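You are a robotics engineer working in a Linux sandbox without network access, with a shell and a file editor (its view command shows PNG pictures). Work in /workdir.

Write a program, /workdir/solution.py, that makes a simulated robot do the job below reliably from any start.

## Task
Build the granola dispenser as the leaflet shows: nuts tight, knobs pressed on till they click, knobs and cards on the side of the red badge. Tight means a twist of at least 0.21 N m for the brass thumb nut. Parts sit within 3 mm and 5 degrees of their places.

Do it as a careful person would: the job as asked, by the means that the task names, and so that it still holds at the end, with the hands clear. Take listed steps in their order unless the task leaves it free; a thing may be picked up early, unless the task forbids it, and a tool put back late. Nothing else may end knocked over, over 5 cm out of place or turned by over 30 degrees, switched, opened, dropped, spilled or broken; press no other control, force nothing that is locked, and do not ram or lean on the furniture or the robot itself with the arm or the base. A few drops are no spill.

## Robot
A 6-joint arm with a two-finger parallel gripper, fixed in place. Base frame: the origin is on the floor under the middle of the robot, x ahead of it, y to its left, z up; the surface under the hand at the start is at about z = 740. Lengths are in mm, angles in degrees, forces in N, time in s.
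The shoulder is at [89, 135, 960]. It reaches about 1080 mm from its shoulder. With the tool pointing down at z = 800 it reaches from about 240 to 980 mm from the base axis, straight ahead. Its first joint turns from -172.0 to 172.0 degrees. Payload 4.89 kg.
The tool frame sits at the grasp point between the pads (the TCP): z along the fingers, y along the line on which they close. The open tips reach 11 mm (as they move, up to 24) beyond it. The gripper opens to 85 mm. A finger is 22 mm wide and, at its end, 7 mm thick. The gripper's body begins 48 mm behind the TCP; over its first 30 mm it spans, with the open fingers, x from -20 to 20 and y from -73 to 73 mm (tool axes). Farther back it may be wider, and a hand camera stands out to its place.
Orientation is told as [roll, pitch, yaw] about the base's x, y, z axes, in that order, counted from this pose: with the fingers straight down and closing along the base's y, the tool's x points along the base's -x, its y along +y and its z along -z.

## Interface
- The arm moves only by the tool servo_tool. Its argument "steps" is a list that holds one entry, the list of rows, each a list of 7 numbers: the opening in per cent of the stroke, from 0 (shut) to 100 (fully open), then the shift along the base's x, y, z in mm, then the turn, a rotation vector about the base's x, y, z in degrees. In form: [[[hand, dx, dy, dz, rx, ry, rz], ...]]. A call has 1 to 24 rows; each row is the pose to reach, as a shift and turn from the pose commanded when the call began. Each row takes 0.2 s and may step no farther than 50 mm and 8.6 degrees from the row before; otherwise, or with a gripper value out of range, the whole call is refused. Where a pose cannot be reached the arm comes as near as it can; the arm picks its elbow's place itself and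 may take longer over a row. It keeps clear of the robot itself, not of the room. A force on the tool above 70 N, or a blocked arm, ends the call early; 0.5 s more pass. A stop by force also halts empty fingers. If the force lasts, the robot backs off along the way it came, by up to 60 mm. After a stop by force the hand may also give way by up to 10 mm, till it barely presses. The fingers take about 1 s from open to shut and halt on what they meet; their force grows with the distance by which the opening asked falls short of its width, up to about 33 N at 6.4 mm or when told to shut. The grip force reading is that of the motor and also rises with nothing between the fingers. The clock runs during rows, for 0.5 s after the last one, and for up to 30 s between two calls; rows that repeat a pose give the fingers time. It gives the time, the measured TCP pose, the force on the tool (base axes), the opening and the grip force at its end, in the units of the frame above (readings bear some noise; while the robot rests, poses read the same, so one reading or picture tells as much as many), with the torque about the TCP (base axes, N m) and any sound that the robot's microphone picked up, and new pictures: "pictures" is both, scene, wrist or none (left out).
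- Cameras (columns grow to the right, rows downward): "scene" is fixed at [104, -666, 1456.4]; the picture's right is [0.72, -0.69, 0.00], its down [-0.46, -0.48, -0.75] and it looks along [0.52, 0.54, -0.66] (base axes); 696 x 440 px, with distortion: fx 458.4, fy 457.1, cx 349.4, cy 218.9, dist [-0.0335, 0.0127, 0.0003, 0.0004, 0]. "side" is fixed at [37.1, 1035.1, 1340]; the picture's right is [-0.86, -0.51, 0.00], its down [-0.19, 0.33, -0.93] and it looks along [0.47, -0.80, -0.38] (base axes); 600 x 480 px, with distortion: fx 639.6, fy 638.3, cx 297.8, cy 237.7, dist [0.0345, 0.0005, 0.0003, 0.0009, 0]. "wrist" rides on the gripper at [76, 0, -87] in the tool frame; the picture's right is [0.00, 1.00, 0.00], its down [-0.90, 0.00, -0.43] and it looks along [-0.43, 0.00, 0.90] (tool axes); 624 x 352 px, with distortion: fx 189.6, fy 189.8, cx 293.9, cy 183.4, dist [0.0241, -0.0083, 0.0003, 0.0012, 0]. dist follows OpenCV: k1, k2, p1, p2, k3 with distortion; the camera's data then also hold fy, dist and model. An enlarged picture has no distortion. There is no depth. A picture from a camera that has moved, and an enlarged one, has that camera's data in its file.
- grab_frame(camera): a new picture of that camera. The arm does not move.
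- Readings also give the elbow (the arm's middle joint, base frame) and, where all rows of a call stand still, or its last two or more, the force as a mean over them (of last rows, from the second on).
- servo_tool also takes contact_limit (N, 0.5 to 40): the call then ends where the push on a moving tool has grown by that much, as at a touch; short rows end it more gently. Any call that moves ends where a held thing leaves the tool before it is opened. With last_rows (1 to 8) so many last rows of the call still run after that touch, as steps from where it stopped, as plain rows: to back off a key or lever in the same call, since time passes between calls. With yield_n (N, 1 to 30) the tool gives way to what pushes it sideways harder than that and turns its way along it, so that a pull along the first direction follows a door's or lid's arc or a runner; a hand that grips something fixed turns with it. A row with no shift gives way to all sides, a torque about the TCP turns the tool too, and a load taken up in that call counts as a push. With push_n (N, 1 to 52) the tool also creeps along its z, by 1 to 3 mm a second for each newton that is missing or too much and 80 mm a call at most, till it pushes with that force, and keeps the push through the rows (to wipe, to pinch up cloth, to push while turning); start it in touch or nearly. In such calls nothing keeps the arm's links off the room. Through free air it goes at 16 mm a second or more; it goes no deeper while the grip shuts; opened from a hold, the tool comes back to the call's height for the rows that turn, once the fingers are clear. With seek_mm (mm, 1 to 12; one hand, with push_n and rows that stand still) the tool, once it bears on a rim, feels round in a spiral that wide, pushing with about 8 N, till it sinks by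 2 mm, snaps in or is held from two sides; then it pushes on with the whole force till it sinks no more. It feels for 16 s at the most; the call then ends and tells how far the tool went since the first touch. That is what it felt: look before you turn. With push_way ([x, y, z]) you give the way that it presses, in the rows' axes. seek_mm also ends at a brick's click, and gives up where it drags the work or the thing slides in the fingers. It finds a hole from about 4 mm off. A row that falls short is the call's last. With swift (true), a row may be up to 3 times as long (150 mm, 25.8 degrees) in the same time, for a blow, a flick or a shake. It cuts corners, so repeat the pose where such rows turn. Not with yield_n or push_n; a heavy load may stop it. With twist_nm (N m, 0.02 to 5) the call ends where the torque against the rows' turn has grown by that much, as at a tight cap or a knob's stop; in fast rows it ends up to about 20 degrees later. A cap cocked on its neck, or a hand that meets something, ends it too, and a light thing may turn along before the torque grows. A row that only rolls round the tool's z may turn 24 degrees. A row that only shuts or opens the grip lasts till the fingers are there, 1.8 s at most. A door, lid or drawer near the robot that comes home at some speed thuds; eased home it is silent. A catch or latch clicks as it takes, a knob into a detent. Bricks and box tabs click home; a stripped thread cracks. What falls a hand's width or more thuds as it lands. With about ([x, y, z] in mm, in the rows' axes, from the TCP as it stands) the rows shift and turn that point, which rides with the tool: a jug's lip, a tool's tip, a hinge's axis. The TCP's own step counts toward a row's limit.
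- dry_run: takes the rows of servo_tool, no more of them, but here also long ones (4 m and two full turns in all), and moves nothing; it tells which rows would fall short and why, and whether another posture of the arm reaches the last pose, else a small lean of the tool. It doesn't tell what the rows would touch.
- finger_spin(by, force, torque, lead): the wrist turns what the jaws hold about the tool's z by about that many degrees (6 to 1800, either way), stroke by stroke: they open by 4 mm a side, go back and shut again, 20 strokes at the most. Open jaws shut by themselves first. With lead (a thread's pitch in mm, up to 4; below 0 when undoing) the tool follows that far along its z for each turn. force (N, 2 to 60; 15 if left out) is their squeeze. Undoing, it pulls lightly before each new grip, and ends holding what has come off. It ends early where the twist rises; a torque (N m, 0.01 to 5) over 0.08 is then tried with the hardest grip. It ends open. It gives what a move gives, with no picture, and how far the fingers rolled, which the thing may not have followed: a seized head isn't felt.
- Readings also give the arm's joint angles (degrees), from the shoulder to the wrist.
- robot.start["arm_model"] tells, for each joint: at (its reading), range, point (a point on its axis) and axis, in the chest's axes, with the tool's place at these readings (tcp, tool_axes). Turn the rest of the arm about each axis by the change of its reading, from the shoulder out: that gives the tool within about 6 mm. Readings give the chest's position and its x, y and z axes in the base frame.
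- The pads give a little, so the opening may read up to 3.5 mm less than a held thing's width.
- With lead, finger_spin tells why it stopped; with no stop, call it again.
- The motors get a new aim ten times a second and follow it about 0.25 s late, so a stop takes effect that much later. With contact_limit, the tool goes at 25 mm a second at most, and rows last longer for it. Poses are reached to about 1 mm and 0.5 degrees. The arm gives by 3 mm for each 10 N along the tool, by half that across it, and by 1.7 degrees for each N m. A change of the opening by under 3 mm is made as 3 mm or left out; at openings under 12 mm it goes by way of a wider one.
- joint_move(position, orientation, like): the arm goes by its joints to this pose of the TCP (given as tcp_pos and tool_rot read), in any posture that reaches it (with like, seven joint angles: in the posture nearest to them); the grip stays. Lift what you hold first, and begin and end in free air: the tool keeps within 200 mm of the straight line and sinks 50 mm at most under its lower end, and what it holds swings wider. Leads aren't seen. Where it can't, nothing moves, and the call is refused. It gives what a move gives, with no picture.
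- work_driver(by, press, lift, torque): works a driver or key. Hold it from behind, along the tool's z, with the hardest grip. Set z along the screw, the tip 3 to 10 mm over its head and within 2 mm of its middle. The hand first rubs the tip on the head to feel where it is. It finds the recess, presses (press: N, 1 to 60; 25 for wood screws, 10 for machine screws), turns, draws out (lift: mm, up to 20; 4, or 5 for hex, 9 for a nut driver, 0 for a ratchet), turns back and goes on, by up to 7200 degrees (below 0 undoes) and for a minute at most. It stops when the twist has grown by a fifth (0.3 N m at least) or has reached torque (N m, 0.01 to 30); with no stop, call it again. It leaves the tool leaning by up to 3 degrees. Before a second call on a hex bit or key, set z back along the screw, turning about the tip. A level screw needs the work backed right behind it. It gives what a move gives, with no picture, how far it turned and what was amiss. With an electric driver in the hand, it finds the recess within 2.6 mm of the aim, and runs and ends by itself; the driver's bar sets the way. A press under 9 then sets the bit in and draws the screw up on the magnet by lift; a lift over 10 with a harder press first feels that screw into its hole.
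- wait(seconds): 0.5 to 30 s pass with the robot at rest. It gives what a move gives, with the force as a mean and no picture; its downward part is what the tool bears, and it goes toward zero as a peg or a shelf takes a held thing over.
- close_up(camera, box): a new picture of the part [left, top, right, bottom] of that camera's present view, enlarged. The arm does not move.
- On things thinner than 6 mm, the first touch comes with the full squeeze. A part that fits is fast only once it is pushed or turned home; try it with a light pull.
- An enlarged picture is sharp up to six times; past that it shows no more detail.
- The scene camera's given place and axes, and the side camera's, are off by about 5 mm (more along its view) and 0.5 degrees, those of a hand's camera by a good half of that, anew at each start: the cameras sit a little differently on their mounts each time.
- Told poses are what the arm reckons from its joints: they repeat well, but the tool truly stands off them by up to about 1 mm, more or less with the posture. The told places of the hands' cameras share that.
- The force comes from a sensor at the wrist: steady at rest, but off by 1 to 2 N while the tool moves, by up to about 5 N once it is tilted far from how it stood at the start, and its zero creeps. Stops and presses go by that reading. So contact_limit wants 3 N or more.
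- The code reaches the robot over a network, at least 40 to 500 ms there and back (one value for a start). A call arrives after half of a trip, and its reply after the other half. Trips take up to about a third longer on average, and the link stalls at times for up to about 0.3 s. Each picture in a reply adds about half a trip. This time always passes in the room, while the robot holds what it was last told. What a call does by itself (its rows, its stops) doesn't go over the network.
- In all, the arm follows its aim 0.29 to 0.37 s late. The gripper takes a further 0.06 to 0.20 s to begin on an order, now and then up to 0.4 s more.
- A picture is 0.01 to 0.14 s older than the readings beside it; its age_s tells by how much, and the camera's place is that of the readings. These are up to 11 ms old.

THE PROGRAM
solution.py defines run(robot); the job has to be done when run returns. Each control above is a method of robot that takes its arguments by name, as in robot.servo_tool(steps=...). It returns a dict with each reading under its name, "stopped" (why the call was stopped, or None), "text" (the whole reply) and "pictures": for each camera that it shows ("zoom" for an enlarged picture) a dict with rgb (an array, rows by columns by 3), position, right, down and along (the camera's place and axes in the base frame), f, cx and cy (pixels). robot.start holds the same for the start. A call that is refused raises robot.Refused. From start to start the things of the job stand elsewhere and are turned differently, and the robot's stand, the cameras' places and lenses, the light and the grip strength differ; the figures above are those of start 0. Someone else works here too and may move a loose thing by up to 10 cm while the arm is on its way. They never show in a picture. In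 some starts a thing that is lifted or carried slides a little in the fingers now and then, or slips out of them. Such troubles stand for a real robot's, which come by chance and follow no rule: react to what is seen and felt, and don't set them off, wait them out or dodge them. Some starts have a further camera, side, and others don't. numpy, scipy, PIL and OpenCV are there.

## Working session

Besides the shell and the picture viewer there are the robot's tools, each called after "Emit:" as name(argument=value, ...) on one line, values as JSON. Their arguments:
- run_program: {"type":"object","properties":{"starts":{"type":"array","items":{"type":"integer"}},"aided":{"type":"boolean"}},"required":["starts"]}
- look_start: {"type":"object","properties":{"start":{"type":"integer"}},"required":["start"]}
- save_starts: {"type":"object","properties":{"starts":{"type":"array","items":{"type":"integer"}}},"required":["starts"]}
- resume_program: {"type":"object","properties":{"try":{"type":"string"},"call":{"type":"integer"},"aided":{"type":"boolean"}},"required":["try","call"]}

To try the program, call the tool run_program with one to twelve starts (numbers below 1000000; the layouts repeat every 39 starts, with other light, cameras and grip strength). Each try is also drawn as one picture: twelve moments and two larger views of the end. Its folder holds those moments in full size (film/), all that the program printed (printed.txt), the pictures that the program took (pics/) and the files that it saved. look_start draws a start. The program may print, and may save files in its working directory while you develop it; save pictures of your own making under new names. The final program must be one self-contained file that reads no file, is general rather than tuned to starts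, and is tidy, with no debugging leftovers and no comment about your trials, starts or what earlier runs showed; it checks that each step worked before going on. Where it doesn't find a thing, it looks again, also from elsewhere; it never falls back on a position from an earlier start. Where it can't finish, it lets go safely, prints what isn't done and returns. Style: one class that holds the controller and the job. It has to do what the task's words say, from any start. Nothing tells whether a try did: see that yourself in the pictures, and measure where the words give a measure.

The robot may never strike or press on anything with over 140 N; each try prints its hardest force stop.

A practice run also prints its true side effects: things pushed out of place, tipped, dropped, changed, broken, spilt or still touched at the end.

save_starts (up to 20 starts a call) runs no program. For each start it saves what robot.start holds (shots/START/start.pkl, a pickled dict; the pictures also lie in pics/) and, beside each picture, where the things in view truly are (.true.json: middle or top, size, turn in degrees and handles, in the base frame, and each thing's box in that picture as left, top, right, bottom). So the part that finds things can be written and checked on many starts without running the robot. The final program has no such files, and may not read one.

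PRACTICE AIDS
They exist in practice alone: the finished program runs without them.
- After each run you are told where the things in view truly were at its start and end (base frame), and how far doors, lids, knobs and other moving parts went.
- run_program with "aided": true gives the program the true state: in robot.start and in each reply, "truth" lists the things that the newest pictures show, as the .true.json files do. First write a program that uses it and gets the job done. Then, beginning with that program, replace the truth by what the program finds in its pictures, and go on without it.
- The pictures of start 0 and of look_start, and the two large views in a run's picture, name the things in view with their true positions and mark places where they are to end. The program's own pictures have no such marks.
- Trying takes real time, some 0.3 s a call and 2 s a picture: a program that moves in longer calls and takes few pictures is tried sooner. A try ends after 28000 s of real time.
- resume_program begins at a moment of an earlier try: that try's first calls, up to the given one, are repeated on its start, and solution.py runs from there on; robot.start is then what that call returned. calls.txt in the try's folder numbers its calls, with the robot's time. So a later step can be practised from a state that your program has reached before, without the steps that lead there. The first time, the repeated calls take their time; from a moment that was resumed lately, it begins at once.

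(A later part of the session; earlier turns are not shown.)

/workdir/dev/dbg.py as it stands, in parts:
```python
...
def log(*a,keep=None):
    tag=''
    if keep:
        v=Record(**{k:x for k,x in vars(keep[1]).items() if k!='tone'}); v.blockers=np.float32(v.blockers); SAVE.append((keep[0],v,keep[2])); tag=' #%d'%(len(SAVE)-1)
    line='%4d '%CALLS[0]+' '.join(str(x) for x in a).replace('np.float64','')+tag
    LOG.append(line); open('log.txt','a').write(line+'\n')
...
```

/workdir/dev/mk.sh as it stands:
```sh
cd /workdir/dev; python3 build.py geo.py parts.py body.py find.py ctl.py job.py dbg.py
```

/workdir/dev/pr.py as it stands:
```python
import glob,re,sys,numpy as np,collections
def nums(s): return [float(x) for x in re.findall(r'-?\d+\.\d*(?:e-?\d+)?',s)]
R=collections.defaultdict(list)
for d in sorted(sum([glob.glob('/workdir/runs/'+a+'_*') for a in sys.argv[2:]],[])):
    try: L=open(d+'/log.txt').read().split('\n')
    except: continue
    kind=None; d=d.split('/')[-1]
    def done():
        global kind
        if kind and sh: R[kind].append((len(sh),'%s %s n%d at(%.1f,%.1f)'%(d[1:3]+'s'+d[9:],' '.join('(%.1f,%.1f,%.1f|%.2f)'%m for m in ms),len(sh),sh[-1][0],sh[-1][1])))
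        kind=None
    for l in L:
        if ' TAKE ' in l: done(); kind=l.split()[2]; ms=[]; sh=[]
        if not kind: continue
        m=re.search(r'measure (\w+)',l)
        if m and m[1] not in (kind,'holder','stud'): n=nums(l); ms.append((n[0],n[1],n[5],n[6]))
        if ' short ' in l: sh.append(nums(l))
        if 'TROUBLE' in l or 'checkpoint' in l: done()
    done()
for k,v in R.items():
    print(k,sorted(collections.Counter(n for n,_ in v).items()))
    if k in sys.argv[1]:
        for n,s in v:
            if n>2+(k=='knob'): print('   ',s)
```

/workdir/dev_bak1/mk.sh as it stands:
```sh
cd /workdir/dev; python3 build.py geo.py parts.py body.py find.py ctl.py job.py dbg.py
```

```bash
cd /workdir/dev; ls RESUME EXP.py DROP 2>&1 | cut -c1-40; sh mk.sh; cat > chk.py <<'E'
import sys,glob,os
print(os.listdir(sorted(glob.glob('/workdir/runs/%s_*'%sys.argv[1]))[0])[:60])
E
ls /workdir/runs/037_start14 | grep -v ck_ | tr '\n' ' '
```

```text
ls: cannot access 'RESUME': No such file
ls: cannot access 'EXP.py': No such file
ls: cannot access 'DROP': No such file o
calls.txt film film.png log.txt pics printed.txt save.pkl solution.py trace.txt 
```

Emit:
run_program(starts=[57,58,39,41,42,43,44,48,50,56])

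```text
start 57: the program ran to its end; ended at 1460 s after 562 calls; force stops 0; side effects: none; picture: runs/042_start57/film.png
truly, at the start (base frame, mm): crumb catcher middle [558.0, -44.0, 748.0], turned -96.0 degrees; wooden bridge middle [675.0, -22.0, 745.0], turned -88.0 degrees; dispenser chute middle [789.0, 426.0, 758.0], turned -169.0 degrees; wheel housing middle [687.0, 307.0, 770.0], turned -101.0 degrees; hopper seal middle [603.0, 443.0, 747.0], turned 48.0 degrees; clear hopper middle [800.0, 211.0, 792.0], turned -96.0 degrees; hopper lid middle [809.0, 330.0, 754.0], turned -91.0 degrees; paddle wheel middle [672.0, 175.0, 759.0], turned -90.0 degrees; orange granola card middle [565.0, -429.0, 771.0], turned -93.0 degrees; dispenser chute middle [708.0, -200.0, 758.0], turned -90.0 degrees; wheel housing middle [674.0, -275.0, 770.0], turned -1.0 degrees; hopper seal middle [681.0, -505.0, 747.0], turned -80.0 degrees; clear hopper middle [824.0, -262.0, 792.0], turned 148.0 degrees; hopper lid middle [803.0, -412.0, 754.0], turned 17.0 degrees; paddle wheel middle [615.0, -197.0, 759.0], turned -83.0 degrees; teal muesli card middle [609.0, -431.0, 771.0], turned -93.0 degrees
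truly, at the end (base frame, mm): crumb catcher middle [796.0, -1.0, 759.0], turned -90.0 degrees; wooden bridge middle [795.0, 0.0, 843.0], turned -90.0 degrees; dispenser chute middle [794.0, 53.0, 844.0], turned 90.0 degrees; wheel housing middle [794.0, 53.0, 885.0], turned -90.0 degrees; hopper seal middle [793.0, 53.0, 917.0], turned 0.0 degrees; clear hopper middle [789.0, 52.0, 964.0], turned -90.0 degrees; hopper lid middle [794.0, 52.0, 1023.0], turned -90.0 degrees; paddle wheel middle [783.0, 53.0, 888.0], turned -89.0 degrees; orange granola card middle [745.0, 51.0, 1014.0], turned -90.0 degrees; dispenser chute middle [796.0, -51.0, 844.0], turned -90.0 degrees; wheel housing middle [796.0, -50.0, 885.0], turned 90.0 degrees; hopper seal middle [795.0, -51.0, 917.0], turned -90.0 degrees; clear hopper middle [791.0, -50.0, 964.0], turned -90.0 degrees; hopper lid middle [795.0, -50.0, 1023.0], turned 0.0 degrees; paddle wheel middle [784.0, -50.0, 888.0], turned -90.0 degrees; teal muesli card middle [747.0, -51.0, 1014.0], turned -91.0 degrees
The dispenser is built.

start 58: the program ran to its end; ended at 1931 s after 641 calls; force stops 0; side effects: none; picture: runs/042_start58/film.png
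truly, at the start (base frame, mm): crumb catcher middle [898.0, -101.0, 748.0], turned 93.0 degrees; wooden bridge middle [769.0, -148.0, 745.0], turned 90.0 degrees; dispenser chute middle [761.0, -441.0, 758.0], turned -158.0 degrees; wheel housing middle [784.0, -589.0, 770.0], turned 166.0 degrees; hopper seal middle [634.0, -595.0, 747.0], turned -16.0 degrees; clear hopper middle [626.0, -382.0, 792.0], turned 92.0 degrees; hopper lid middle [628.0, -493.0, 754.0], turned 89.0 degrees; paddle wheel middle [876.0, -286.0, 759.0], turned 112.0 degrees; orange granola card middle [905.0, 270.0, 771.0], turned 85.0 degrees; dispenser chute middle [691.0, 36.0, 758.0], turned 96.0 degrees; wheel housing middle [822.0, 114.0, 770.0], turned 104.0 degrees; hopper seal middle [654.0, 307.0, 747.0], turned -40.0 degrees; clear hopper middle [518.0, 81.0, 792.0], turned -81.0 degrees; hopper lid middle [678.0, 169.0, 754.0], turned -105.0 degrees; paddle wheel middle [851.0, 40.0, 759.0], turned 90.0 degrees; teal muesli card middle [861.0, 274.0, 771.0], turned 85.0 degrees
truly, at the end (base frame, mm): crumb catcher middle [654.0, -151.0, 759.0], turned 90.0 degrees; wooden bridge middle [654.0, -150.0, 843.0], turned 90.0 degrees; dispenser chute middle [653.0, -203.0, 844.0], turned 180.0 degrees; wheel housing middle [653.0, -203.0, 885.0], turned 90.0 degrees; hopper seal middle [653.0, -203.0, 917.0], turned 89.0 degrees; clear hopper middle [656.0, -203.0, 964.0], turned 89.0 degrees; hopper lid middle [652.0, -204.0, 1023.0], turned 89.0 degrees; paddle wheel middle [665.0, -203.0, 888.0], turned 90.0 degrees; orange granola card middle [700.0, -204.0, 1014.0], turned 89.0 degrees; dispenser chute middle [653.0, -98.0, 844.0], turned -90.0 degrees; wheel housing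 middle [653.0, -98.0, 885.0], turned 90.0 degrees; hopper seal middle [654.0, -99.0, 917.0], turned -90.0 degrees; clear hopper middle [658.0, -99.0, 964.0], turned 90.0 degrees; hopper lid middle [653.0, -100.0, 1023.0], turned -90.0 degrees; paddle wheel middle [666.0, -99.0, 888.0], turned 90.0 degrees; teal muesli card middle [701.0, -99.0, 1014.0], turned 90.0 degrees
The dispenser is built.

start 39: the program ran to its end; ended at 1441 s after 558 calls; force stops 0; side effects: none; picture: runs/042_start39/film.png
truly, at the start (base frame, mm): crumb catcher middle [520.0, -50.0, 748.0], turned -90.0 degrees; wooden bridge middle [608.0, -49.0, 745.0], turned -91.0 degrees; dispenser chute middle [696.0, 134.0, 758.0], turned -77.0 degrees; wheel housing middle [660.0, 225.0, 770.0], turned -88.0 degrees; hopper seal middle [686.0, 373.0, 747.0], turned 106.0 degrees; clear hopper middle [804.0, 166.0, 792.0], turned -88.0 degrees; hopper lid middle [818.0, 301.0, 754.0], turned -91.0 degrees; paddle wheel middle [546.0, 141.0, 759.0], turned -79.0 degrees; orange granola card middle [601.0, -365.0, 771.0], turned -87.0 degrees; dispenser chute middle [666.0, -236.0, 758.0], turned -126.0 degrees; wheel housing middle [936.0, -423.0, 770.0], turned -177.0 degrees; hopper seal middle [532.0, -344.0, 747.0], turned 78.0 degrees; clear hopper middle [798.0, -277.0, 792.0], turned -58.0 degrees; hopper lid middle [745.0, -430.0, 754.0], turned -98.0 degrees; paddle wheel middle [537.0, -230.0, 759.0], turned -98.0 degrees; teal muesli card middle [645.0, -363.0, 771.0], turned -87.0 degrees
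truly, at the end (base frame, mm): crumb catcher middle [745.0, -49.0, 759.0], turned -90.0 degrees; wooden bridge middle [745.0, -50.0, 843.0], turned -90.0 degrees; dispenser chute middle [746.0, 1.0, 844.0], turned 180.0 degrees; wheel housing middle [746.0, 0.0, 885.0], turned -90.0 degrees; hopper seal middle [745.0, 0.0, 917.0], turned 90.0 degrees; clear hopper middle [741.0, 0.0, 964.0], turned -90.0 degrees; hopper lid middle [745.0, -1.0, 1023.0], turned -90.0 degrees; paddle wheel middle [734.0, 1.0, 888.0], turned -90.0 degrees; orange granola card middle [697.0, 0.0, 1014.0], turned -90.0 degrees; dispenser chute middle [744.0, -102.0, 844.0], turned 90.0 degrees; wheel housing middle [743.0, -102.0, 885.0], turned 90.0 degrees; hopper seal middle [743.0, -102.0, 917.0], turned 90.0 degrees; clear hopper middle [738.0, -102.0, 964.0], turned -90.0 degrees; hopper lid middle [742.0, -103.0, 1023.0], turned -90.0 degrees; paddle wheel middle [733.0, -103.0, 888.0], turned -90.0 degrees; teal muesli card middle [694.0, -103.0, 1014.0], turned -89.0 degrees
The dispenser is built.

start 41: the program ran to its end; ended at 1634 s after 634 calls; force stops 0; side effects: none; picture: runs/042_start41/film.png
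truly, at the start (base frame, mm): crumb catcher middle [571.0, -143.0, 748.0], turned 88.0 degrees; wooden bridge middle [663.0, -124.0, 745.0], turned -87.0 degrees; dispenser chute middle [732.0, 137.0, 758.0], turned -109.0 degrees; wheel housing middle [685.0, 231.0, 770.0], turned -71.0 degrees; hopper seal middle [668.0, 322.0, 747.0], turned -153.0 degrees; clear hopper middle [863.0, 159.0, 792.0], turned -18.0 degrees; hopper lid middle [855.0, 315.0, 754.0], turned -42.0 degrees; paddle wheel middle [579.0, 68.0, 759.0], turned -110.0 degrees; orange granola card middle [544.0, -453.0, 771.0], turned -74.0 degrees; dispenser chute middle [959.0, -133.0, 758.0], turned -138.0 degrees; wheel housing middle [697.0, -315.0, 770.0], turned -68.0 degrees; hopper seal middle [709.0, -545.0, 747.0], turned -116.0 degrees; clear hopper middle [822.0, -315.0, 792.0], turned -90.0 degrees; hopper lid middle [1002.0, -398.0, 754.0], turned -1.0 degrees; paddle wheel middle [585.0, -305.0, 759.0], turned -83.0 degrees; teal muesli card middle [586.0, -441.0, 771.0], turned -74.0 degrees
truly, at the end (base frame, mm): crumb catcher middle [795.0, -101.0, 759.0], turned 90.0 degrees; wooden bridge middle [795.0, -100.0, 843.0], turned -90.0 degrees; dispenser chute middle [794.0, -49.0, 844.0], turned -180.0 degrees; wheel housing middle [794.0, -49.0, 885.0], turned -90.0 degrees; hopper seal middle [794.0, -49.0, 917.0], turned 180.0 degrees; clear hopper middle [790.0, -49.0, 964.0], turned -90.0 degrees; hopper lid middle [794.0, -49.0, 1023.0], turned -90.0 degrees; paddle wheel middle [784.0, -48.0, 888.0], turned -90.0 degrees; orange granola card middle [745.0, -49.0, 1014.0], turned -90.0 degrees; dispenser chute middle [796.0, -153.0, 844.0], turned 90.0 degrees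; wheel housing middle [796.0, -154.0, 885.0], turned -90.0 degrees; hopper seal middle [796.0, -154.0, 918.0], turned -90.0 degrees; clear hopper middle [791.0, -155.0, 964.0], turned -90.0 degrees; hopper lid middle [794.0, -155.0, 1024.0], turned 0.0 degrees; paddle wheel middle [784.0, -154.0, 888.0], turned -89.0 degrees; teal muesli card middle [746.0, -156.0, 1014.0], turned -89.0 degrees
While fitting the nut: the nut could not be picked up.
While fitting the seal: the seal is not seen in its place.
The dispenser is built.

start 42: the program ran to its end; ended at 1423 s after 618 calls; force stops 0; side effects: none; picture: runs/042_start42/film.png
truly, at the start (base frame, mm): crumb catcher middle [621.0, -51.0, 748.0], turned -91.0 degrees; wooden bridge middle [721.0, -38.0, 745.0], turned -95.0 degrees; dispenser chute middle [736.0, 184.0, 758.0], turned -61.0 degrees; wheel housing middle [787.0, 279.0, 770.0], turned 179.0 degrees; hopper seal middle [761.0, 368.0, 747.0], turned -128.0 degrees; clear hopper middle [863.0, 158.0, 792.0], turned -94.0 degrees; hopper lid middle [890.0, 306.0, 754.0], turned -74.0 degrees; paddle wheel middle [620.0, 153.0, 759.0], turned -69.0 degrees; orange granola card middle [610.0, -440.0, 771.0], turned -125.0 degrees; dispenser chute middle [980.0, -152.0, 758.0], turned -8.0 degrees; wheel housing middle [768.0, -492.0, 770.0], turned -87.0 degrees; hopper seal middle [817.0, -248.0, 747.0], turned -40.0 degrees; clear hopper middle [782.0, -366.0, 792.0], turned -11.0 degrees; hopper lid middle [969.0, -375.0, 754.0], turned 59.0 degrees; paddle wheel middle [634.0, -213.0, 759.0], turned -88.0 degrees; teal muesli card middle [646.0, -465.0, 771.0], turned -125.0 degrees
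truly, at the end (base frame, mm): crumb catcher middle [846.0, -50.0, 759.0], turned -90.0 degrees; wooden bridge middle [845.0, -50.0, 843.0], turned -90.0 degrees; dispenser chute middle [845.0, 3.0, 844.0], turned 180.0 degrees; wheel housing middle [844.0, 3.0, 885.0], turned 90.0 degrees; hopper seal middle [844.0, 3.0, 917.0], turned 180.0 degrees; clear hopper middle [841.0, 3.0, 964.0], turned -90.0 degrees; hopper lid middle [845.0, 2.0, 1023.0], turned -90.0 degrees; paddle wheel middle [835.0, 3.0, 888.0], turned -90.0 degrees; orange granola card middle [797.0, 3.0, 1014.0], turned -90.0 degrees; dispenser chute middle [845.0, -101.0, 844.0], turned 90.0 degrees; wheel housing middle [845.0, -101.0, 885.0], turned -91.0 degrees; hopper seal middle [845.0, -101.0, 917.0], turned -91.0 degrees; clear hopper middle [841.0, -102.0, 964.0], turned -91.0 degrees; hopper lid middle [845.0, -102.0, 1023.0], turned 88.0 degrees; paddle wheel middle [835.0, -101.0, 888.0], turned -91.0 degrees; teal muesli card middle [796.0, -100.0, 1014.0], turned -92.0 degrees
While fitting the nut: the nut slipped out of the fingers.
The dispenser is built.

start 43: the program ran to its end; ended at 1684 s after 617 calls; force stops 0; side effects: none; picture: runs/042_start43/film.png
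truly, at the start (base frame, mm): crumb catcher middle [629.0, -185.0, 748.0], turned -91.0 degrees; wooden bridge middle [721.0, -155.0, 745.0], turned -91.0 degrees; dispenser chute middle [723.0, 23.0, 758.0], turned -103.0 degrees; wheel housing middle [614.0, 172.0, 770.0], turned 100.0 degrees; hopper seal middle [708.0, 258.0, 747.0], turned -150.0 degrees; clear hopper middle [886.0, 44.0, 792.0], turned -92.0 degrees; hopper lid middle [900.0, 203.0, 754.0], turned -103.0 degrees; paddle wheel middle [622.0, 46.0, 759.0], turned -80.0 degrees; orange granola card middle [632.0, -528.0, 771.0], turned -91.0 degrees; dispenser chute middle [640.0, -438.0, 758.0], turned -177.0 degrees; wheel housing middle [1002.0, -225.0, 770.0], turned 127.0 degrees; hopper seal middle [748.0, -695.0, 747.0], turned -85.0 degrees; clear hopper middle [866.0, -394.0, 792.0], turned -108.0 degrees; hopper lid middle [841.0, -571.0, 754.0], turned 88.0 degrees; paddle wheel middle [648.0, -344.0, 759.0], turned -103.0 degrees; teal muesli card middle [676.0, -529.0, 771.0], turned -91.0 degrees
truly, at the end (base frame, mm): crumb catcher middle [846.0, -151.0, 759.0], turned -90.0 degrees; wooden bridge middle [846.0, -150.0, 843.0], turned -90.0 degrees; dispenser chute middle [846.0, -97.0, 844.0], turned -180.0 degrees; wheel housing middle [847.0, -98.0, 885.0], turned 90.0 degrees; hopper seal middle [847.0, -98.0, 917.0], turned -180.0 degrees; clear hopper middle [843.0, -98.0, 964.0], turned -90.0 degrees; hopper lid middle [847.0, -98.0, 1023.0], turned -90.0 degrees; paddle wheel middle [837.0, -98.0, 888.0], turned -90.0 degrees; orange granola card middle [798.0, -98.0, 1014.0], turned -90.0 degrees; dispenser chute middle [847.0, -201.0, 844.0], turned 180.0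 degrees; wheel housing middle [847.0, -201.0, 885.0], turned 89.0 degrees; hopper seal middle [847.0, -202.0, 917.0], turned -1.0 degrees; clear hopper middle [843.0, -202.0, 964.0], turned -91.0 degrees; hopper lid middle [847.0, -202.0, 1023.0], turned 89.0 degrees; paddle wheel middle [835.0, -202.0, 888.0], turned -91.0 degrees; teal muesli card middle [799.0, -202.0, 1014.0], turned -91.0 degrees
While fitting the bridge: the bridge could not be picked up.
The dispenser is built.

start 44: the program ran to its end; ended at 1529 s after 595 calls; force stops 0; side effects: none; picture: runs/042_start44/film.png
truly, at the start (base frame, mm): crumb catcher middle [561.0, 45.0, 748.0], turned -79.0 degrees; wooden bridge middle [668.0, -17.0, 745.0], turned -92.0 degrees; dispenser chute middle [655.0, 271.0, 758.0], turned -172.0 degrees; wheel housing middle [747.0, 255.0, 770.0], turned 19.0 degrees; hopper seal middle [547.0, 286.0, 747.0], turned -87.0 degrees; clear hopper middle [861.0, 243.0, 792.0], turned 83.0 degrees; hopper lid middle [846.0, 369.0, 754.0], turned 80.0 degrees; paddle wheel middle [599.0, 190.0, 759.0], turned -90.0 degrees; orange granola card middle [582.0, -332.0, 771.0], turned -57.0 degrees; dispenser chute middle [798.0, -300.0, 758.0], turned -27.0 degrees; wheel housing middle [955.0, -43.0, 770.0], turned 39.0 degrees; hopper seal middle [713.0, -195.0, 747.0], turned 83.0 degrees; clear hopper middle [964.0, -230.0, 792.0], turned 161.0 degrees; hopper lid middle [906.0, -383.0, 754.0], turned -174.0 degrees; paddle wheel middle [567.0, -178.0, 759.0], turned -90.0 degrees; teal muesli card middle [619.0, -308.0, 771.0], turned -57.0 degrees
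truly, at the end (base frame, mm): crumb catcher middle [795.0, 2.0, 759.0], turned -91.0 degrees; wooden bridge middle [795.0, 1.0, 843.0], turned -90.0 degrees; dispenser chute middle [795.0, 52.0, 844.0], turned 90.0 degrees; wheel housing middle [794.0, 52.0, 885.0], turned -90.0 degrees; hopper seal middle [794.0, 52.0, 917.0], turned -89.0 degrees; clear hopper middle [790.0, 52.0, 964.0], turned -89.0 degrees; hopper lid middle [794.0, 52.0, 1023.0], turned 91.0 degrees; paddle wheel middle [785.0, 52.0, 888.0], turned -89.0 degrees; orange granola card middle [745.0, 51.0, 1014.0], turned -89.0 degrees; dispenser chute middle [796.0, -51.0, 844.0], turned -90.0 degrees; wheel housing middle [795.0, -51.0, 885.0], turned 89.0 degrees; hopper seal middle [795.0, -52.0, 917.0], turned 90.0 degrees; clear hopper middle [791.0, -52.0, 964.0], turned -90.0 degrees; hopper lid middle [795.0, -53.0, 1023.0], turned 180.0 degrees; paddle wheel middle [783.0, -51.0, 888.0], turned -90.0 degrees; teal muesli card middle [747.0, -52.0, 1014.0], turned -90.0 degrees
While fitting the knob: the knob could not be picked up.
The dispenser is built.

start 48: the program ran to its end; ended at 2123 s after 825 calls; force stops 0; side effects: none; picture: runs/042_start48/film.png
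truly, at the start (base frame, mm): crumb catcher middle [598.0, -2.0, 748.0], turned -89.0 degrees; wooden bridge middle [711.0, -1.0, 745.0], turned -90.0 degrees; dispenser chute middle [743.0, 188.0, 758.0], turned 9.0 degrees; wheel housing middle [756.0, 309.0, 770.0], turned -91.0 degrees; hopper seal middle [679.0, 374.0, 747.0], turned -91.0 degrees; clear hopper middle [897.0, 240.0, 792.0], turned 35.0 degrees; hopper lid middle [880.0, 412.0, 754.0], turned 27.0 degrees; paddle wheel middle [644.0, 189.0, 759.0], turned -89.0 degrees; orange granola card middle [678.0, -297.0, 771.0], turned -95.0 degrees; dispenser chute middle [742.0, -528.0, 758.0], turned 168.0 degrees; wheel housing middle [747.0, -202.0, 770.0], turned -108.0 degrees; hopper seal middle [825.0, -317.0, 747.0], turned -91.0 degrees; clear hopper middle [875.0, -200.0, 792.0], turned -85.0 degrees; hopper lid middle [855.0, -416.0, 754.0], turned -82.0 degrees; paddle wheel middle [644.0, -212.0, 759.0], turned -75.0 degrees; teal muesli card middle [722.0, -301.0, 771.0], turned -95.0 degrees
truly, at the end (base frame, mm): crumb catcher middle [845.0, -2.0, 759.0], turned -90.0 degrees; wooden bridge middle [845.0, 0.0, 843.0], turned -90.0 degrees; dispenser chute middle [845.0, 52.0, 844.0], turned -90.0 degrees; wheel housing middle [845.0, 51.0, 885.0], turned -90.0 degrees; hopper seal middle [845.0, 51.0, 917.0], turned -90.0 degrees; clear hopper middle [841.0, 51.0, 964.0], turned -89.0 degrees; hopper lid middle [845.0, 51.0, 1023.0], turned 1.0 degrees; paddle wheel middle [836.0, 51.0, 888.0], turned -90.0 degrees; orange granola card middle [797.0, 51.0, 1014.0], turned -89.0 degrees; dispenser chute middle [845.0, -52.0, 844.0], turned 90.0 degrees; wheel housing middle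 [845.0, -52.0, 885.0], turned -90.0 degrees; hopper seal middle [845.0, -52.0, 917.0], turned 180.0 degrees; clear hopper middle [841.0, -52.0, 964.0], turned -90.0 degrees; hopper lid middle [845.0, -52.0, 1023.0], turned -90.0 degrees; paddle wheel middle [835.0, -51.0, 888.0], turned -90.0 degrees; teal muesli card middle [797.0, -50.0, 1014.0], turned -91.0 degrees
The dispenser is built.

start 50: the program ran to its end; ended at 1686 s after 644 calls; force stops 0; side effects: none; picture: runs/042_start50/film.png
truly, at the start (base frame, mm): crumb catcher middle [904.0, -37.0, 748.0], turned 89.0 degrees; wooden bridge middle [785.0, -58.0, 745.0], turned 86.0 degrees; dispenser chute middle [692.0, -268.0, 758.0], turned 15.0 degrees; wheel housing middle [782.0, -366.0, 770.0], turned -5.0 degrees; hopper seal middle [750.0, -465.0, 747.0], turned 132.0 degrees; clear hopper middle [593.0, -268.0, 792.0], turned 179.0 degrees; hopper lid middle [627.0, -411.0, 754.0], turned 88.0 degrees; paddle wheel middle [818.0, -248.0, 759.0], turned 85.0 degrees; orange granola card middle [874.0, 340.0, 771.0], turned 75.0 degrees; dispenser chute middle [643.0, 169.0, 758.0], turned 98.0 degrees; wheel housing middle [702.0, 275.0, 770.0], turned 90.0 degrees; hopper seal middle [693.0, 397.0, 747.0], turned 93.0 degrees; clear hopper middle [520.0, 188.0, 792.0], turned -34.0 degrees; hopper lid middle [577.0, 367.0, 754.0], turned -5.0 degrees; paddle wheel middle [814.0, 185.0, 759.0], turned 87.0 degrees; teal muesli card middle [832.0, 351.0, 771.0], turned 75.0 degrees
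truly, at the end (base frame, mm): crumb catcher middle [656.0, -51.0, 759.0], turned 90.0 degrees; wooden bridge middle [656.0, -50.0, 843.0], turned 90.0 degrees; dispenser chute middle [655.0, -102.0, 844.0], turned -90.0 degrees; wheel housing middle [656.0, -101.0, 885.0], turned -90.0 degrees; hopper seal middle [655.0, -102.0, 917.0], turned -179.0 degrees; clear hopper middle [659.0, -102.0, 964.0], turned 91.0 degrees; hopper lid middle [654.0, -102.0, 1023.0], turned 91.0 degrees; paddle wheel middle [669.0, -101.0, 888.0], turned 90.0 degrees; orange granola card middle [703.0, -102.0, 1014.0], turned 91.0 degrees; dispenser chute middle [655.0, 3.0, 844.0], turned 0.0 degrees; wheel housing middle [654.0, 3.0, 885.0], turned 91.0 degrees; hopper seal middle [654.0, 3.0, 917.0], turned 91.0 degrees; clear hopper middle [658.0, 2.0, 964.0], turned 91.0 degrees; hopper lid middle [654.0, 3.0, 1023.0], turned 1.0 degrees; paddle wheel middle [666.0, 2.0, 888.0], turned 91.0 degrees; teal muesli card middle [702.0, 3.0, 1014.0], turned 91.0 degrees
The dispenser is built.

start 56: the program ran to its end; ended at 167 s after 83 calls; force stops 0; side effects: none; picture: runs/042_start56/film.png
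truly, at the start (base frame, mm): crumb catcher middle [839.0, -73.0, 748.0], turned 95.0 degrees; wooden bridge middle [730.0, -109.0, 745.0], turned 89.0 degrees; dispenser chute middle [570.0, -427.0, 758.0], turned -78.0 degrees; wheel housing middle [723.0, -366.0, 770.0], turned -94.0 degrees; hopper seal middle [478.0, -535.0, 747.0], turned -94.0 degrees; clear hopper middle [547.0, -311.0, 792.0], turned 70.0 degrees; hopper lid middle [701.0, -464.0, 754.0], turned -172.0 degrees; paddle wheel middle [832.0, -292.0, 759.0], turned 76.0 degrees; orange granola card middle [838.0, 302.0, 771.0], turned 76.0 degrees; dispenser chute middle [711.0, 89.0, 758.0], turned 84.0 degrees; wheel housing middle [651.0, 212.0, 770.0], turned -41.0 degrees; hopper seal middle [712.0, 388.0, 747.0], turned -74.0 degrees; clear hopper middle [527.0, 114.0, 792.0], turned 96.0 degrees; hopper lid middle [458.0, 258.0, 754.0], turned -78.0 degrees; paddle wheel middle [811.0, 104.0, 759.0], turned 91.0 degrees; teal muesli card middle [795.0, 313.0, 771.0], turned 76.0 degrees
truly, at the end (base frame, mm): crumb catcher middle [250.0, 422.0, 748.0], turned -135.0 degrees; wooden bridge middle [730.0, -109.0, 745.0], turned 89.0 degrees; dispenser chute middle [570.0, -427.0, 758.0], turned -78.0 degrees; wheel housing middle [723.0, -366.0, 770.0], turned -94.0 degrees; hopper seal middle [478.0, -535.0, 747.0], turned -94.0 degrees; clear hopper middle [547.0, -311.0, 792.0], turned 70.0 degrees; hopper lid middle [701.0, -464.0, 754.0], turned -172.0 degrees; paddle wheel middle [832.0, -292.0, 759.0], turned 76.0 degrees; orange granola card middle [838.0, 302.0, 771.0], turned 76.0 degrees; dispenser chute middle [711.0, 89.0, 758.0], turned 84.0 degrees; wheel housing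 middle [651.0, 212.0, 770.0], turned -41.0 degrees; hopper seal middle [712.0, 388.0, 747.0], turned -74.0 degrees; clear hopper middle [527.0, 114.0, 792.0], turned 96.0 degrees; hopper lid middle [458.0, 258.0, 754.0], turned -78.0 degrees; paddle wheel middle [811.0, 104.0, 759.0], turned 91.0 degrees; teal muesli card middle [795.0, 313.0, 771.0], turned 76.0 degrees
Stopped: the catcher is out of reach.
Not done: catcher, bridge, left nut, right nut, left chute, right chute, left housing, right housing, left wheel, right wheel, left knob, right knob, left seal, right seal, left hopper, right hopper, left card, right card, left lid, right lid.
```

```bash
cd /workdir/dev; python3 an.py 042 520; python3 pr.py card,lid,knob,hopper 042; sed 's/np.float64//g; s/  */ /g' /workdir/runs/042_start56/log.txt | cut -c1-700 | head -12; grep found /workdir/runs/037_start17/log.txt | cut -c1-700
```

```text
042_start39 calls 557 The dispenser is built. | @165 take chute 35>35 t0 c25
042_start41 calls 633 The dispenser is built. | nut1@144 nut 0.10#26; 
   nut1@146 nut could not be picked up; s280@158 nut(607,232,748)t3 0.59/0.74/5.9; s30@166 nut(607,233,748)t3 0.76/0.84/13.1#27; seal-1@393 housing 0.47#118; seal1@415 housing 0.49#126; seal1@427 seal 0.47#128; 
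   seal1@427 seal is not seen in its place; s30@447 seal(795,-153,921)t7 0.79/0.97/9.6#129; seal1@460 housing 0.49#135; seal1 probes4
042_start42 calls 617 The dispenser is built. | 
   nut-1@129 nut slipped out of the fingers; s280@141 nut(649,397,748)t2 0.65/0.84/6.6; s30@149 nut(649,397,748)t3 0.78/0.97/13.5#22; @407 take seal 0>0 t0 c19; @427 take seal 0>0 t0 c1; card1 probes3; lid1@611 hand 0.44#201
042_start43 calls 616 The dispenser is built. | bridge0@98 bridge 0.14#12; 
   bridge0@100 bridge could not be picked up; s280@112 bridge(701,-180,746)t1 0.71/0.84/57.7; s30@120 bridge(701,-180,745)t1 0.81/0.83/68.7#13; @174 take nut 15>15 t0 c7; @194 take nut 0>0 t0 c1
042_start44 calls 594 The dispenser is built. | knob1@339 knob 0.04#105; 
   knob1@341 knob could not be picked up; s280@353 knob(752,-416,748)t0 0.62/1.00/10.2; s30@361 knob(752,-416,750)t1 0.72/1.00/17.2#106; seal-1@401 housing 0.47#127
042_start48 calls 824 The dispenser is built. | missing ['nut', 'nut', 'wheel', 'wheel']; s2000@168 nut(664,302,747)t5 0.58/0.64/4.9; s30@177 nut(663,303,748)t2 0.75/0.83/13.3#0; s2000@235 nut(610,358,752)t175 0.41/0.77/4.1; s30@244 nut(610,359,748)t3 0.75/0.90/12.9#1; s280@256 wheel(646,188,759)t121 0.64/0.77/19.3; s30@264 wheel(645,188,758)t60 0.66/0.79/19.3#2; s280@276 wheel(645,-211,757)t1 0.60/0.83/15.1; s30@284 wheel(645,-210,758)t60 0.70/0.78/21.8#3; @551 take knob 15>45 t60 c50; s280@584 knob(691,-120,757)t91 0.55/0.98/8.0; s30@592 knob(691,-119,757)t90 
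042_start50 calls 643 The dispenser is built. | @139 take nut 15>15 t0 c6; @159 take nut 0>0 t0 c1; @350 take knob 30>60 t90 c35; s280@384 knob(659,-533,771)t66 0.67/0.37/6.8; s30@392 knob(678,-549,764)t64 0.25/0.14/-0.4#101; s30@401 knob(687,-548,754)t87 0.28/0.13/-0.1#102; s30@411 knob(739,-268,755)t88 0.58/1.00/10.2#103; @415 take knob 0>2 t90 c2; seal-1@451 housing 0.49#116
042_start56 calls 79 Not done: catcher, bridge, left nut, rig | @62 take catcher 0>0 t0 c5
042_start57 calls 561 The dispenser is built. | seal1@385 housing 0.47#127
042_start58 calls 640 The dispenser is built. | @139 take nut 15>15 t0 c9; @159 take nut 0>0 t0 c1; housing-1@247 chute 0.47#70; @350 take knob 30>60 t90 c16; s280@385 knob(483,-54,757)t118 0.45/1.00/3.3; s30@395 knob(482,-56,753)t118 0.23/0.70/-1.2#109; s30@400 knob(544,229,756)t90 0.61/0.99/11.8#110; @404 take knob 0>0 t90 c5; seal-1@442 housing 0.42#123; seal1@464 housing 0.43#135; card1 probes3
catcher [(1, 8), (2, 1)]
bridge [(1, 9)]
nut [(1, 18)]
chute [(1, 18)]
housing [(1, 18)]
wheel [(1, 18)]
knob [(1, 18)]
seal [(1, 17), (2, 2)]
hopper [(1, 18)]
card [(1, 15), (2, 1), (3, 2)]
    42s42  n3 at(-0.3,-0.7)
    42s58  n3 at(-0.3,-0.7)
lid [(1, 18)]
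 46 found [('seal', (709.0), (385.0), 16), ('lid', (697.0), (-468.0), 8), ('catcher', (835.0), (-77.0), 95), ('lid', (455.0), (254.0), 12), ('stand', (602.0), (-104.0), 90), ('seal', (475.0), (-541.0), 86), ('bridge', (728.0), (-112.0), 90), ('holder', (814.0), (303.0), 75), ('chute', (709.0), (86.0), 84), ('chute', (566.0), (-430.0), 12), ('wheel', (798.0), (101.0), 91), ('housing', (720.0), (-369.0), 86), ('wheel', (817.0), (-293.0), 77), ('knob', (766.0), (195.0), 0), ('knob', (854.0), (-408.0), 0), ('hopper', (540.0), (-315.0), 70), ('nut', (674.0), (-563.0), 0), ('hopper', (520.0), (112.0), 96), ('nut', (714.0), (-283.0), 0), ('housing', (648.0), (209.0), 139), ('easel', (890.0), (90.0)
 62 calibration [ 730.9 -108.46 739.71] r[-0.09 -0.18 89.69] [2.72 0.62 5.11] r[-0.05 0.22 0.04] [0.87 0.86 0.84 0.86 0.9 0.9 0.83]
 62 checkpoint catcher 0
 62 TAKE catcher [838.81 -72.72 739.71] r[ 0. 0. 95.32] lean 0 -> 0 to tilt 0 [250. 422.5] cost 4.7 PARK width 58 t 115.3
 65 measure catcher moved [-0.21 -1.22 0. ] r[ 0. 0. -0.04] 0.91 #0
 68 measure catcher moved [-0.13 0.1 0. ] r[ 0. 0. -0.02] 0.91 #1
 71 grip 58.0 29.3 [0.7 0.1 0.2]
 72 measure catcher moved [-0.07 -1.05 0. ] r[0. 0. 0.04] 0.89 #2
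 72 grasp off plan [ 0.08 -0.75 0.52] r[-0.08 0.18 0.14]
 72 in hand [0.01 0.01 0.41] r[-0. 0.38 -0. ] 0.92 #3
 77 in hand [-0.07 -0.06 -0.05] r[ 0. -0.02 0. ] 0.86 #4
 79 stop touch [ 0. -0.1 0.1]
  47 found [('seal', (476.0), (-532.0), 86), ('lid', (698.0), (-460.0), 8), ('stand', (603.0), (-97.0), 90), ('bridge', (729.0), (-107.0), 90), ('lid', (456.0), (261.0), 13), ('seal', (710.0), (390.0), 17), ('catcher', (837.0), (-71.0), 95), ('holder', (814.0), (310.0), 76), ('chute', (709.0), (93.0), 84), ('chute', (567.0), (-423.0), 13), ('wheel', (797.0), (108.0), 92), ('wheel', (818.0), (-286.0), 77), ('knob', (855.0), (-399.0), 0), ('nut', (676.0), (-554.0), 0), ('knob', (766.0), (203.0), 0), ('housing', (720.0), (-362.0), 87), ('nut', (715.0), (-276.0), 0), ('hopper', (541.0), (-307.0), 70), ('hopper', (521.0), (116.0), 96), ('housing', (649.0), (215.0), 139), ('easel', (420.0), (-265.
```

```bash
cd /workdir/dev; cat find.py
```

```text
from body import *


# ---------------------------------------------------------------- finding things on the table

CELL, LAYER, BINS, RIM = 2.5, 4, 8, 60
PLAN_CORNER, PLAN_SIZE = (250, -900), (362, 720)


def slopes(view):
    """How fast and in which direction the picture changes at each pixel, and what its grain accounts for."""
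    grey = view.tone.mean(2, keepdims=True)
    planes = np.dstack([grey, view.tone - grey])
    gx, gy = (cv2.Sobel(planes, -1, *order) / 8 for order in ((1, 0), (0, 1)))
    xx, xy, yy = (gx * gx).sum(2), (gx * gy).sum(2), (gy * gy).sum(2)
    slope = np.sqrt(xx + yy)
    return slope, np.arctan2(2 * xy, xx - yy) / 2, 0.6 + 2.5 * np.percentile(slope, 30)


def edge_rays(view):
    """For each pixel on an edge: its ray, the ray one pixel further along the edge, and how clear the edge is."""
    slope, angle, floor = slopes(view)
    pixels = np.dstack(np.meshgrid(np.arange(view.size[0]), np.arange(view.size[1])))
    across = np.dstack([np.cos(angle), np.sin(angle)])
    keep = (slope > 0.6 * floor) & (slope >= sample(slope, pixels + across)) & (slope >= sample(slope, pixels - across))
    if view.taken is not None:
        keep &= view.taken == 0
    order = np.argsort(slope[keep])
    slope, pixels, across = slope[keep][order], pixels[keep][order], across[keep][order]
    return rays_of(view, pixels), rays_of(view, pixels + across @ [[0, 1], [-1, 0]]), slope ** 2 / (slope ** 2 + floor ** 2)


def rays_of(view, pixels):
    return np.c_[(pixels - view.c) / view.f, np.ones(len(pixels))] @ view.T[:3, :3].T


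def landing(view, rays, height):
    """Where these rays meet the level at that height."""
    return view.T[:2, 3] + rays[:, :2] * (height - view.T[2, 3]) / np.minimum(rays[:, 2:], -0.05)


def edge_layer(views, rays, height, corner, size):
    """A plan of the level at this height: for each direction, how well the views agree on an edge in each cell."""
    total, count = np.zeros((*size, BINS), np.float32), np.zeros(size, np.float32)
    for view, (first, second, strength) in zip(views, rays):
        frame = (landing(view, rays_of(view, np.array([(0, 0), (1, 0), (1, 1), (0, 1)]) * view.size), height) - corner) / CELL
        low, high = (np.clip(end, 0, size).astype(int) for end in (frame.min(0), frame.max(0)))
        if (high - low).min() < 3:
            continue
        seen = cv2.fillConvexPoly(np.zeros(high - low, np.float32), np.int32(frame - low)[:, ::-1].copy(), 1)
        at = landing(view, first, height)
        along = landing(view, second, height) - at
        cell = np.rint((at - corner) / CELL).astype(int) - low
        keep = ((cell >= 0) & (cell < high - low)).all(1)
        direction = np.arctan2(along[keep, 1], along[keep, 0]) * BINS / np.pi
        marks = np.zeros((*seen.shape, BINS), np.float32)
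        for step in (-0.3, 0.3):
            marks[(*cell[keep].T, np.rint(direction + step).astype(int) % BINS)] = strength[keep]
        window = np.s_[low[0]:high[0], low[1]:high[1]]
        total[window] += 0.35 * marks + 0.65 * cv2.dilate(marks, np.ones((3, 3)))
        count[window] += seen
    total /= np.maximum(count, min(len(views), 1.5))[..., None]
    total -= cv2.blur(total.mean(2), (5, 5))[..., None]
    return np.ascontiguousarray((100 * total).astype(np.int16).transpose(2, 0, 1))


def edge_volume(views, corner, size, height):
    """The plans of all levels up to this height, with a rim round them, by direction, level and cell."""
    rays = [edge_rays(view) for view in views]
    return np.stack([edge_layer(views, rays, corner[2] + z, corner[:2] - RIM * CELL, np.add(size, 2 * RIM))
                     for z in np.arange(0, height + LAYER, LAYER)], 1)


def template(s):
    """Points (x, y, z, direction) on the shape's more or less level edges as seen from above."""
    pieces = visible_pieces(s, Z * 3000, length=6)
    pieces = pieces[abs(unit(pieces[:, 1] - pieces[:, 0])[:, 2]) < 0.55]
    pieces = pieces[np.linspace(0, len(pieces) - 1, min(len(pieces), 72)).astype(int)]
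    along = pieces[:, 1] - pieces[:, 0]
    return np.c_[pieces.mean(1), np.arctan2(along[:, 1], along[:, 0])]


def candidates(s, period, volume, corner, allowed, count):
    """The scores and poses, on the allowed levels and cells, at which the plans best show this shape."""
    points, (levels, *size) = template(s), allowed.shape
    radius = np.linalg.norm(points[:, :2], axis=1).max()
    yaws = np.arange(0, period or 1, np.degrees(1.3 * CELL / radius))
    best, which = np.zeros(allowed.shape, np.int16), np.zeros(allowed.shape, np.int16)
    for index, yaw in enumerate(yaws):
        total = np.zeros_like(best)
        steps = np.rint(apply(pose(yaw=yaw), points[:, :3]) / (CELL, CELL, LAYER)).astype(int) + (RIM, RIM, 0)
        for (i, j, k), direction in zip(steps.tolist(), np.rint((points[:, 3] + np.radians(yaw)) * BINS / np.pi).astype(int) % BINS):
            total += volume[direction, k:k + levels, i:i + size[0], j:j + size[1]]
        which[total > best] = index
        np.maximum(best, total, out=best)
    level, best = (allowed * best).argmax(0), np.float32((allowed * best).max(0) / 100 / len(points))
    peaks = np.argwhere((best == cv2.dilate(best, np.ones((9, 9)))) & (best > 0.15))
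    return [(best[i, j], pose(*corner + (CELL * i, CELL * j, LAYER * level[i, j]), yaws[which[level[i, j], i, j]]))
            for i, j in peaks[np.argsort(-best[tuple(peaks.T)])[:count]]]


def tint_of(rgb):
    """Colours as logarithms: brightness, red over green and green over blue."""
    return np.log(np.asarray(rgb, np.float32) + 8) @ np.array([[1 / 3, 1, 0], [1 / 3, -1, 1], [1 / 3, 0, -1]], np.float32)


def bare_masks(views):
    """For each view, where it shows bare table: wide smooth stretches of the commonest light colour."""
    tints = [tint_of(cv2.blur(view.rgb, (5, 5))) for view in views]
    some = np.vstack([tint[::8, ::8].reshape(-1, 3) for tint in tints])
    table = np.median(some[some[:, 0] >= np.percentile(some[:, 0], 55)], axis=0)
    masks = []
    for view, tint in zip(views, tints):
        slope, _, floor = slopes(view)
        plain = (slope < floor) & ((abs(tint - table)[..., 1:].max(2) < 0.1) | (view.rgb.max(2) > 250))
        _, label, stats, _ = cv2.connectedComponentsWithStats(cv2.erode(np.uint8(plain), np.ones((3, 3))), connectivity=4)
        masks.append(cv2.dilate(np.uint8((label > 0) & (stats[label, cv2.CC_STAT_AREA] > 5000)), np.ones((5, 5))))
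    return masks


def showing(views, point, count=4):
    """The nearest views that have this point in them."""
    seeing = [view for view in views if inside(view, project(view, point), 10)]
    return sorted(seeing, key=lambda view: np.linalg.norm(view.T[:3, 3] - point))[:count]


def tints_at(points, views):
    """The colours that the views show at these points, against the light parts of each picture."""
    found = [np.zeros((0, 3))]
    for view in views if len(points) else ():
        pixels = project(view, points)
        all_over = tint_of(view.rgb[::12, ::12].reshape(-1, 3))
        table = np.median(all_over[all_over[:, 0] >= np.percentile(all_over[:, 0], 70)], axis=0)
        found.append((tint_of(sample(view.rgb, pixels)) - table)[inside(view, pixels)])
    return np.vstack(found)


def colour_share(colour, points, views):
    tints = tints_at(points, views)
    return ((tints > colour[0]) & (tints < colour[1])).all(1).sum() / max(len(tints), 1)


def pocket_merit(T, views):
    """How much the front of a hopper in this pose looks like its pocket, which is beige."""
    points = [(x, y, 76) for x in range(-28, 29, 8) for y in (-52, -50, -48)] + [(x, -50, z) for x in (-29.5, 29.5) for z in (82, 90, 97)]
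    warmth = tints_at(apply(T, points), views)[:, 1:].sum(1)
    return np.clip(warmth, -0.05, 0.15).sum() / max(len(warmth), 20) + 0.1 * fit(pocket_shape(), T, views, 1.0, (1,))[1]


def facing(name, T, views):
    """T turned so that the badge, the orange card or the pocket is in front, and how well the colours suit it."""
    if name == 'hopper':
        T = max((T @ pose(yaw=yaw) for yaw in FOUR), key=lambda T: pocket_merit(T, views))
    options = [T, T @ pose(yaw=180)] if name in ('stand', 'holder') else [T]
    shares = [max(colour_share(colour, apply(T, points), views) for colour, points in KIT[name][1]) for T in options]
    return options[np.argmax(shares)], max(shares)


def examine(name, T, views):
    """A candidate's pose, refined, and its merit; the merit is 0 if its colours or edges are wrong."""
    views = showing(views, apply(T, Z * KINDS[name].boxes[0][3] / 2))
    if facing(name, T, views)[1] < 0.15:
        return T, 0.0
    T, score = fit(KINDS[name].shape, T, views, 4, FLAT if KINDS[name].period else (0, 1), 4)
    T, share = facing(name, T, views)
    return T, (score + 0.2 * share) * (score > 0.25 and share > 0.25)


def overlap(one, other):
    return gaps(moved_balls(one.T, part_balls(one.kind)), boxes_of([other])).min() < -4 or \
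        np.linalg.norm(one.T[:3, 3] - other.T[:3, 3]) < 22


def detect(views, wanted, corner, allowed):
    """Finds up to so many standing things of each wanted kind on the allowed cells."""
    volume, options = edge_volume(views, corner, allowed.shape, STUD_TOP), []
    for name, count in wanted.items():
        for score, T in candidates(KINDS[name].shape, KINDS[name].period, volume, corner, allowed[None], count + 5):
            T, merit = examine(name, T, views)
            if merit and score + merit > 0.75:
                options.append(thing_of(name, T, merit=score + merit))
    found = []
    for thing in sorted(options, key=lambda thing: -thing.merit):
        if sum(other.kind == thing.kind for other in found) < wanted[thing.kind] and \
                not any(overlap(thing, other) or overlap(other, thing) for other in found):
            found.append(thing)
    return found


def discount(view, known):
    """Tells the view what these things hide, and which of its edges are theirs."""
    view.blockers = np.concatenate([apply(view.hand, view.fingers)] + [apply(t.T, t.shape.faces) for t in known])
    view.taken = np.zeros(view.size[::-1], np.uint8)
    for thing in known:
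        ends = project(view, visible_pieces(placed(thing.shape, thing.T), view.T[:3, 3], view.blockers))
        width = 3 * view.f[0] / np.linalg.norm(view.T[:3, 3] - thing.T[:3, 3])
        cv2.polylines(view.taken, list(np.int32(np.rint(ends))), False, 1, int(2 + width))
    return view


def colour_on(thing, T, views):
    """The share of the thing's colour on what the views show of it in this pose."""
    skin, faces = apply(T, skin_of(thing.shape)), apply(T, thing.shape.faces)
    return np.mean([colour_share(thing.colour, skin[~hidden(skin, view.T[:3, 3], np.concatenate([faces, view.blockers]))], [view])
                    for view in views])


def lying(thing, views, corner, allowed, floor, hunches=()):
    """The poses, standing or fallen, in which the views may show this thing, the likeliest first."""
    form, period, options, found = thing.shape, KINDS[thing.kind].period, [], []
    lies = [(laid(form, tilt, spin), 360 if tilt % 180 else min(period, 90))
            for tilt in (range(0, 181, 15) if KINDS[thing.kind].pinches else (0,)) for spin in range(0, period or 1, 90)]
    height = max(corners_of(form, lie)[:, 2].max() for lie, _ in lies) + LAYER * len(allowed)
    volume = edge_volume(views, corner, allowed.shape[1:], height)
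    for lie, turns in lies:
        options += [(score + 0.1 * (lie[2, 2] > 0.99), T @ lie)
                    for score, T in candidates(placed(form, lie), turns, volume, corner, allowed, 4)]
    for T in [*hunches] + [T for _, T in sorted(options, key=lambda option: -option[0])]:
        seeing = showing(views, middle_of(form, T))
        if len(found) < 24 and seeing and colour_on(thing, T, seeing) > 0.12:
            T, share = fit_lying(form, fit_lying(form, T, seeing, 4, FLAT, 5)[0], seeing, 3, range(6), 5)
            colour, sunk = colour_on(thing, T, seeing), max(0, floor - 1.5 - corners_of(form, T)[:, 2].min())
            found.append(Record(T=T, share=share, colour=colour, merit=proof(form, T, seeing) * min(1, 2 * colour) / (1 + sunk / 4)))
    return sorted(found, key=lambda option: -option.merit)


def print_amount(T, views):
    """How much print the views show where a card in this pose has its headline."""
    x, z = np.meshgrid(np.arange(-21, 21, 0.6), np.arange(34, 47, 0.6))
    patches = [sample(view.tone, project(view, apply(T, np.dstack([x, 0 * x + 1.4 * np.sign((view.T - T)[:3, 3] @ T[:3, 1]), z]))))
               for view in views]
    return sum(abs(patch - cv2.blur(patch, (7, 7))).mean() for patch in patches)


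def right_way_up(name, T, views, floor):
    """Of the poses that have the same outline as T, the true or the most upright one; exact if it stands on the floor."""
    if name == 'card':
        T = max((T @ turn(Y * a, Z * 26) for a in FOUR), key=lambda T: print_amount(T, views) - print_amount(T @ turn(Y * 180, Z * 26), views))
    if name == 'wheel':
        T = max((T @ turn(Y * a, Z * AXLE_HEIGHT) for a in range(360)), key=lambda T: T[2, 2])
    if name == 'bridge':
        T = max((T @ turn(X * a, Z * 5) for a in TWO), key=lambda T: T[2, 2])
    if tilt_of(T) < 5 and abs(T[2, 3] - floor) < 2.5:
        T = pose(*T[:2, 3], floor, yaw_of(T))
    return facing(name, T, views)[0] if name in KIT and tilt_of(T) < 12 else T


def plan_points(corner, size, z=0.0):
    return corner + np.dstack([*np.meshgrid(*(CELL * np.arange(n) for n in size), indexing='ij'), np.full(size, z)])


def seen_bare(views, masks, points):
    """Through which of these points some view sees bare table."""
    bare = np.zeros(points.shape[:-1], bool)
    for view, mask in zip(views, masks):
        pixels = project(view, points)
        bare |= inside(view, pixels) & (sample(mask, pixels) > 0)
    return bare


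def table_top(bare):
    """The cells within the outline of the widest bare stretch."""
    _, label, stats, _ = cv2.connectedComponentsWithStats(np.uint8(bare))
    widest = label == 1 + np.argmax(stats[1:, cv2.CC_STAT_AREA])
    return cv2.fillConvexPoly(np.zeros(bare.shape, np.uint8), cv2.convexHull(cv2.findNonZero(np.uint8(widest))), 1) > 0


def grown(cells, margin):
    return cv2.dilate(np.uint8(cells), np.ones((1 + 2 * round(margin / CELL),) * 2)) > 0


def find_leaflet(bare, corner, near):
    """The leaflet and its easel near this point, told by its foot: covered table, with bare table before it and at its ends."""
    offsets = plan_points(np.array([-250, -250, 0]), (201, 201))[::2, ::2]
    cells = plan_points(corner, bare.shape)[::2, ::2]
    allowed, found = np.linalg.norm(cells - near, axis=2) < 450, []
    for yaw in range(360):
        x, y = apply(pose(yaw=-yaw), offsets).transpose(2, 0, 1)[:2]
        under, before, beside = (abs(x) < 208) & (abs(y - 24) < 20), (abs(x) < 208) & (abs(y + 6) < 10), (abs(abs(x) - 226) < 14) & (abs(y - 24) < 20)
        kernel = before / before.sum() + beside / beside.sum() / 2 - 1.5 * under / under.sum()
        score = cv2.filter2D(np.float32(bare[::2, ::2]), -1, kernel, borderType=cv2.BORDER_CONSTANT) * allowed
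        found.append((score.max(), pose(*cells.reshape(-1, 3)[score.argmax()], yaw)))
    score, T = max(found, key=lambda item: item[0])
    return [thing_of('easel', T), thing_of('leaflet', T @ pose(0, 12, 4) @ turn(X * 60))] if score > 0.9 else []


def covered(things, corner, size, margin, above=-np.inf):
    """The cells that lie under these things (what of them reaches above that height) or within the margin of them."""
    cover = np.zeros(size, np.uint8)
    for thing in things:
        for hx, hy, foot, top, x, y in thing.boxes:
            box = apply(thing.T, list(itertools.product((x - hx, x + hx), (y - hy, y + hy), (foot, top))))
            if box[:, 2].max() > above:
                cv2.fillConvexPoly(cover, cv2.convexHull(np.int32(np.rint((box - corner) / CELL))[:, 1::-1].copy()), 1)
    return grown(cover, margin)


def strangers(views, masks, unexplained, corner):
    """Boxes round whatever else stands on the table, as high as the views leave room for."""
    _, label, stats, _ = cv2.connectedComponentsWithStats(cv2.morphologyEx(np.uint8(unexplained), cv2.MORPH_OPEN, np.ones((9, 9))))
    found = []
    for index in range(1, len(stats)):
        points = corner + CELL * np.pad(np.argwhere(label == index), ((0, 0), (0, 1)))
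        columns = points[::1 + len(points) // 400] + np.arange(10, 290, 20)[:, None, None] * Z
        heights = 10 + 20 * np.cumprod(~seen_bare(views, masks, columns), axis=0).sum(0)
        (x, y), size, yaw = cv2.minAreaRect(np.float32(points[:, :2]))
        found.append(thing_of('stranger', pose(x, y, corner[2], yaw), boxes=[(size[0] / 2, size[1] / 2, 0, np.percentile(heights, 75), 0, 0)]))
    return found
```

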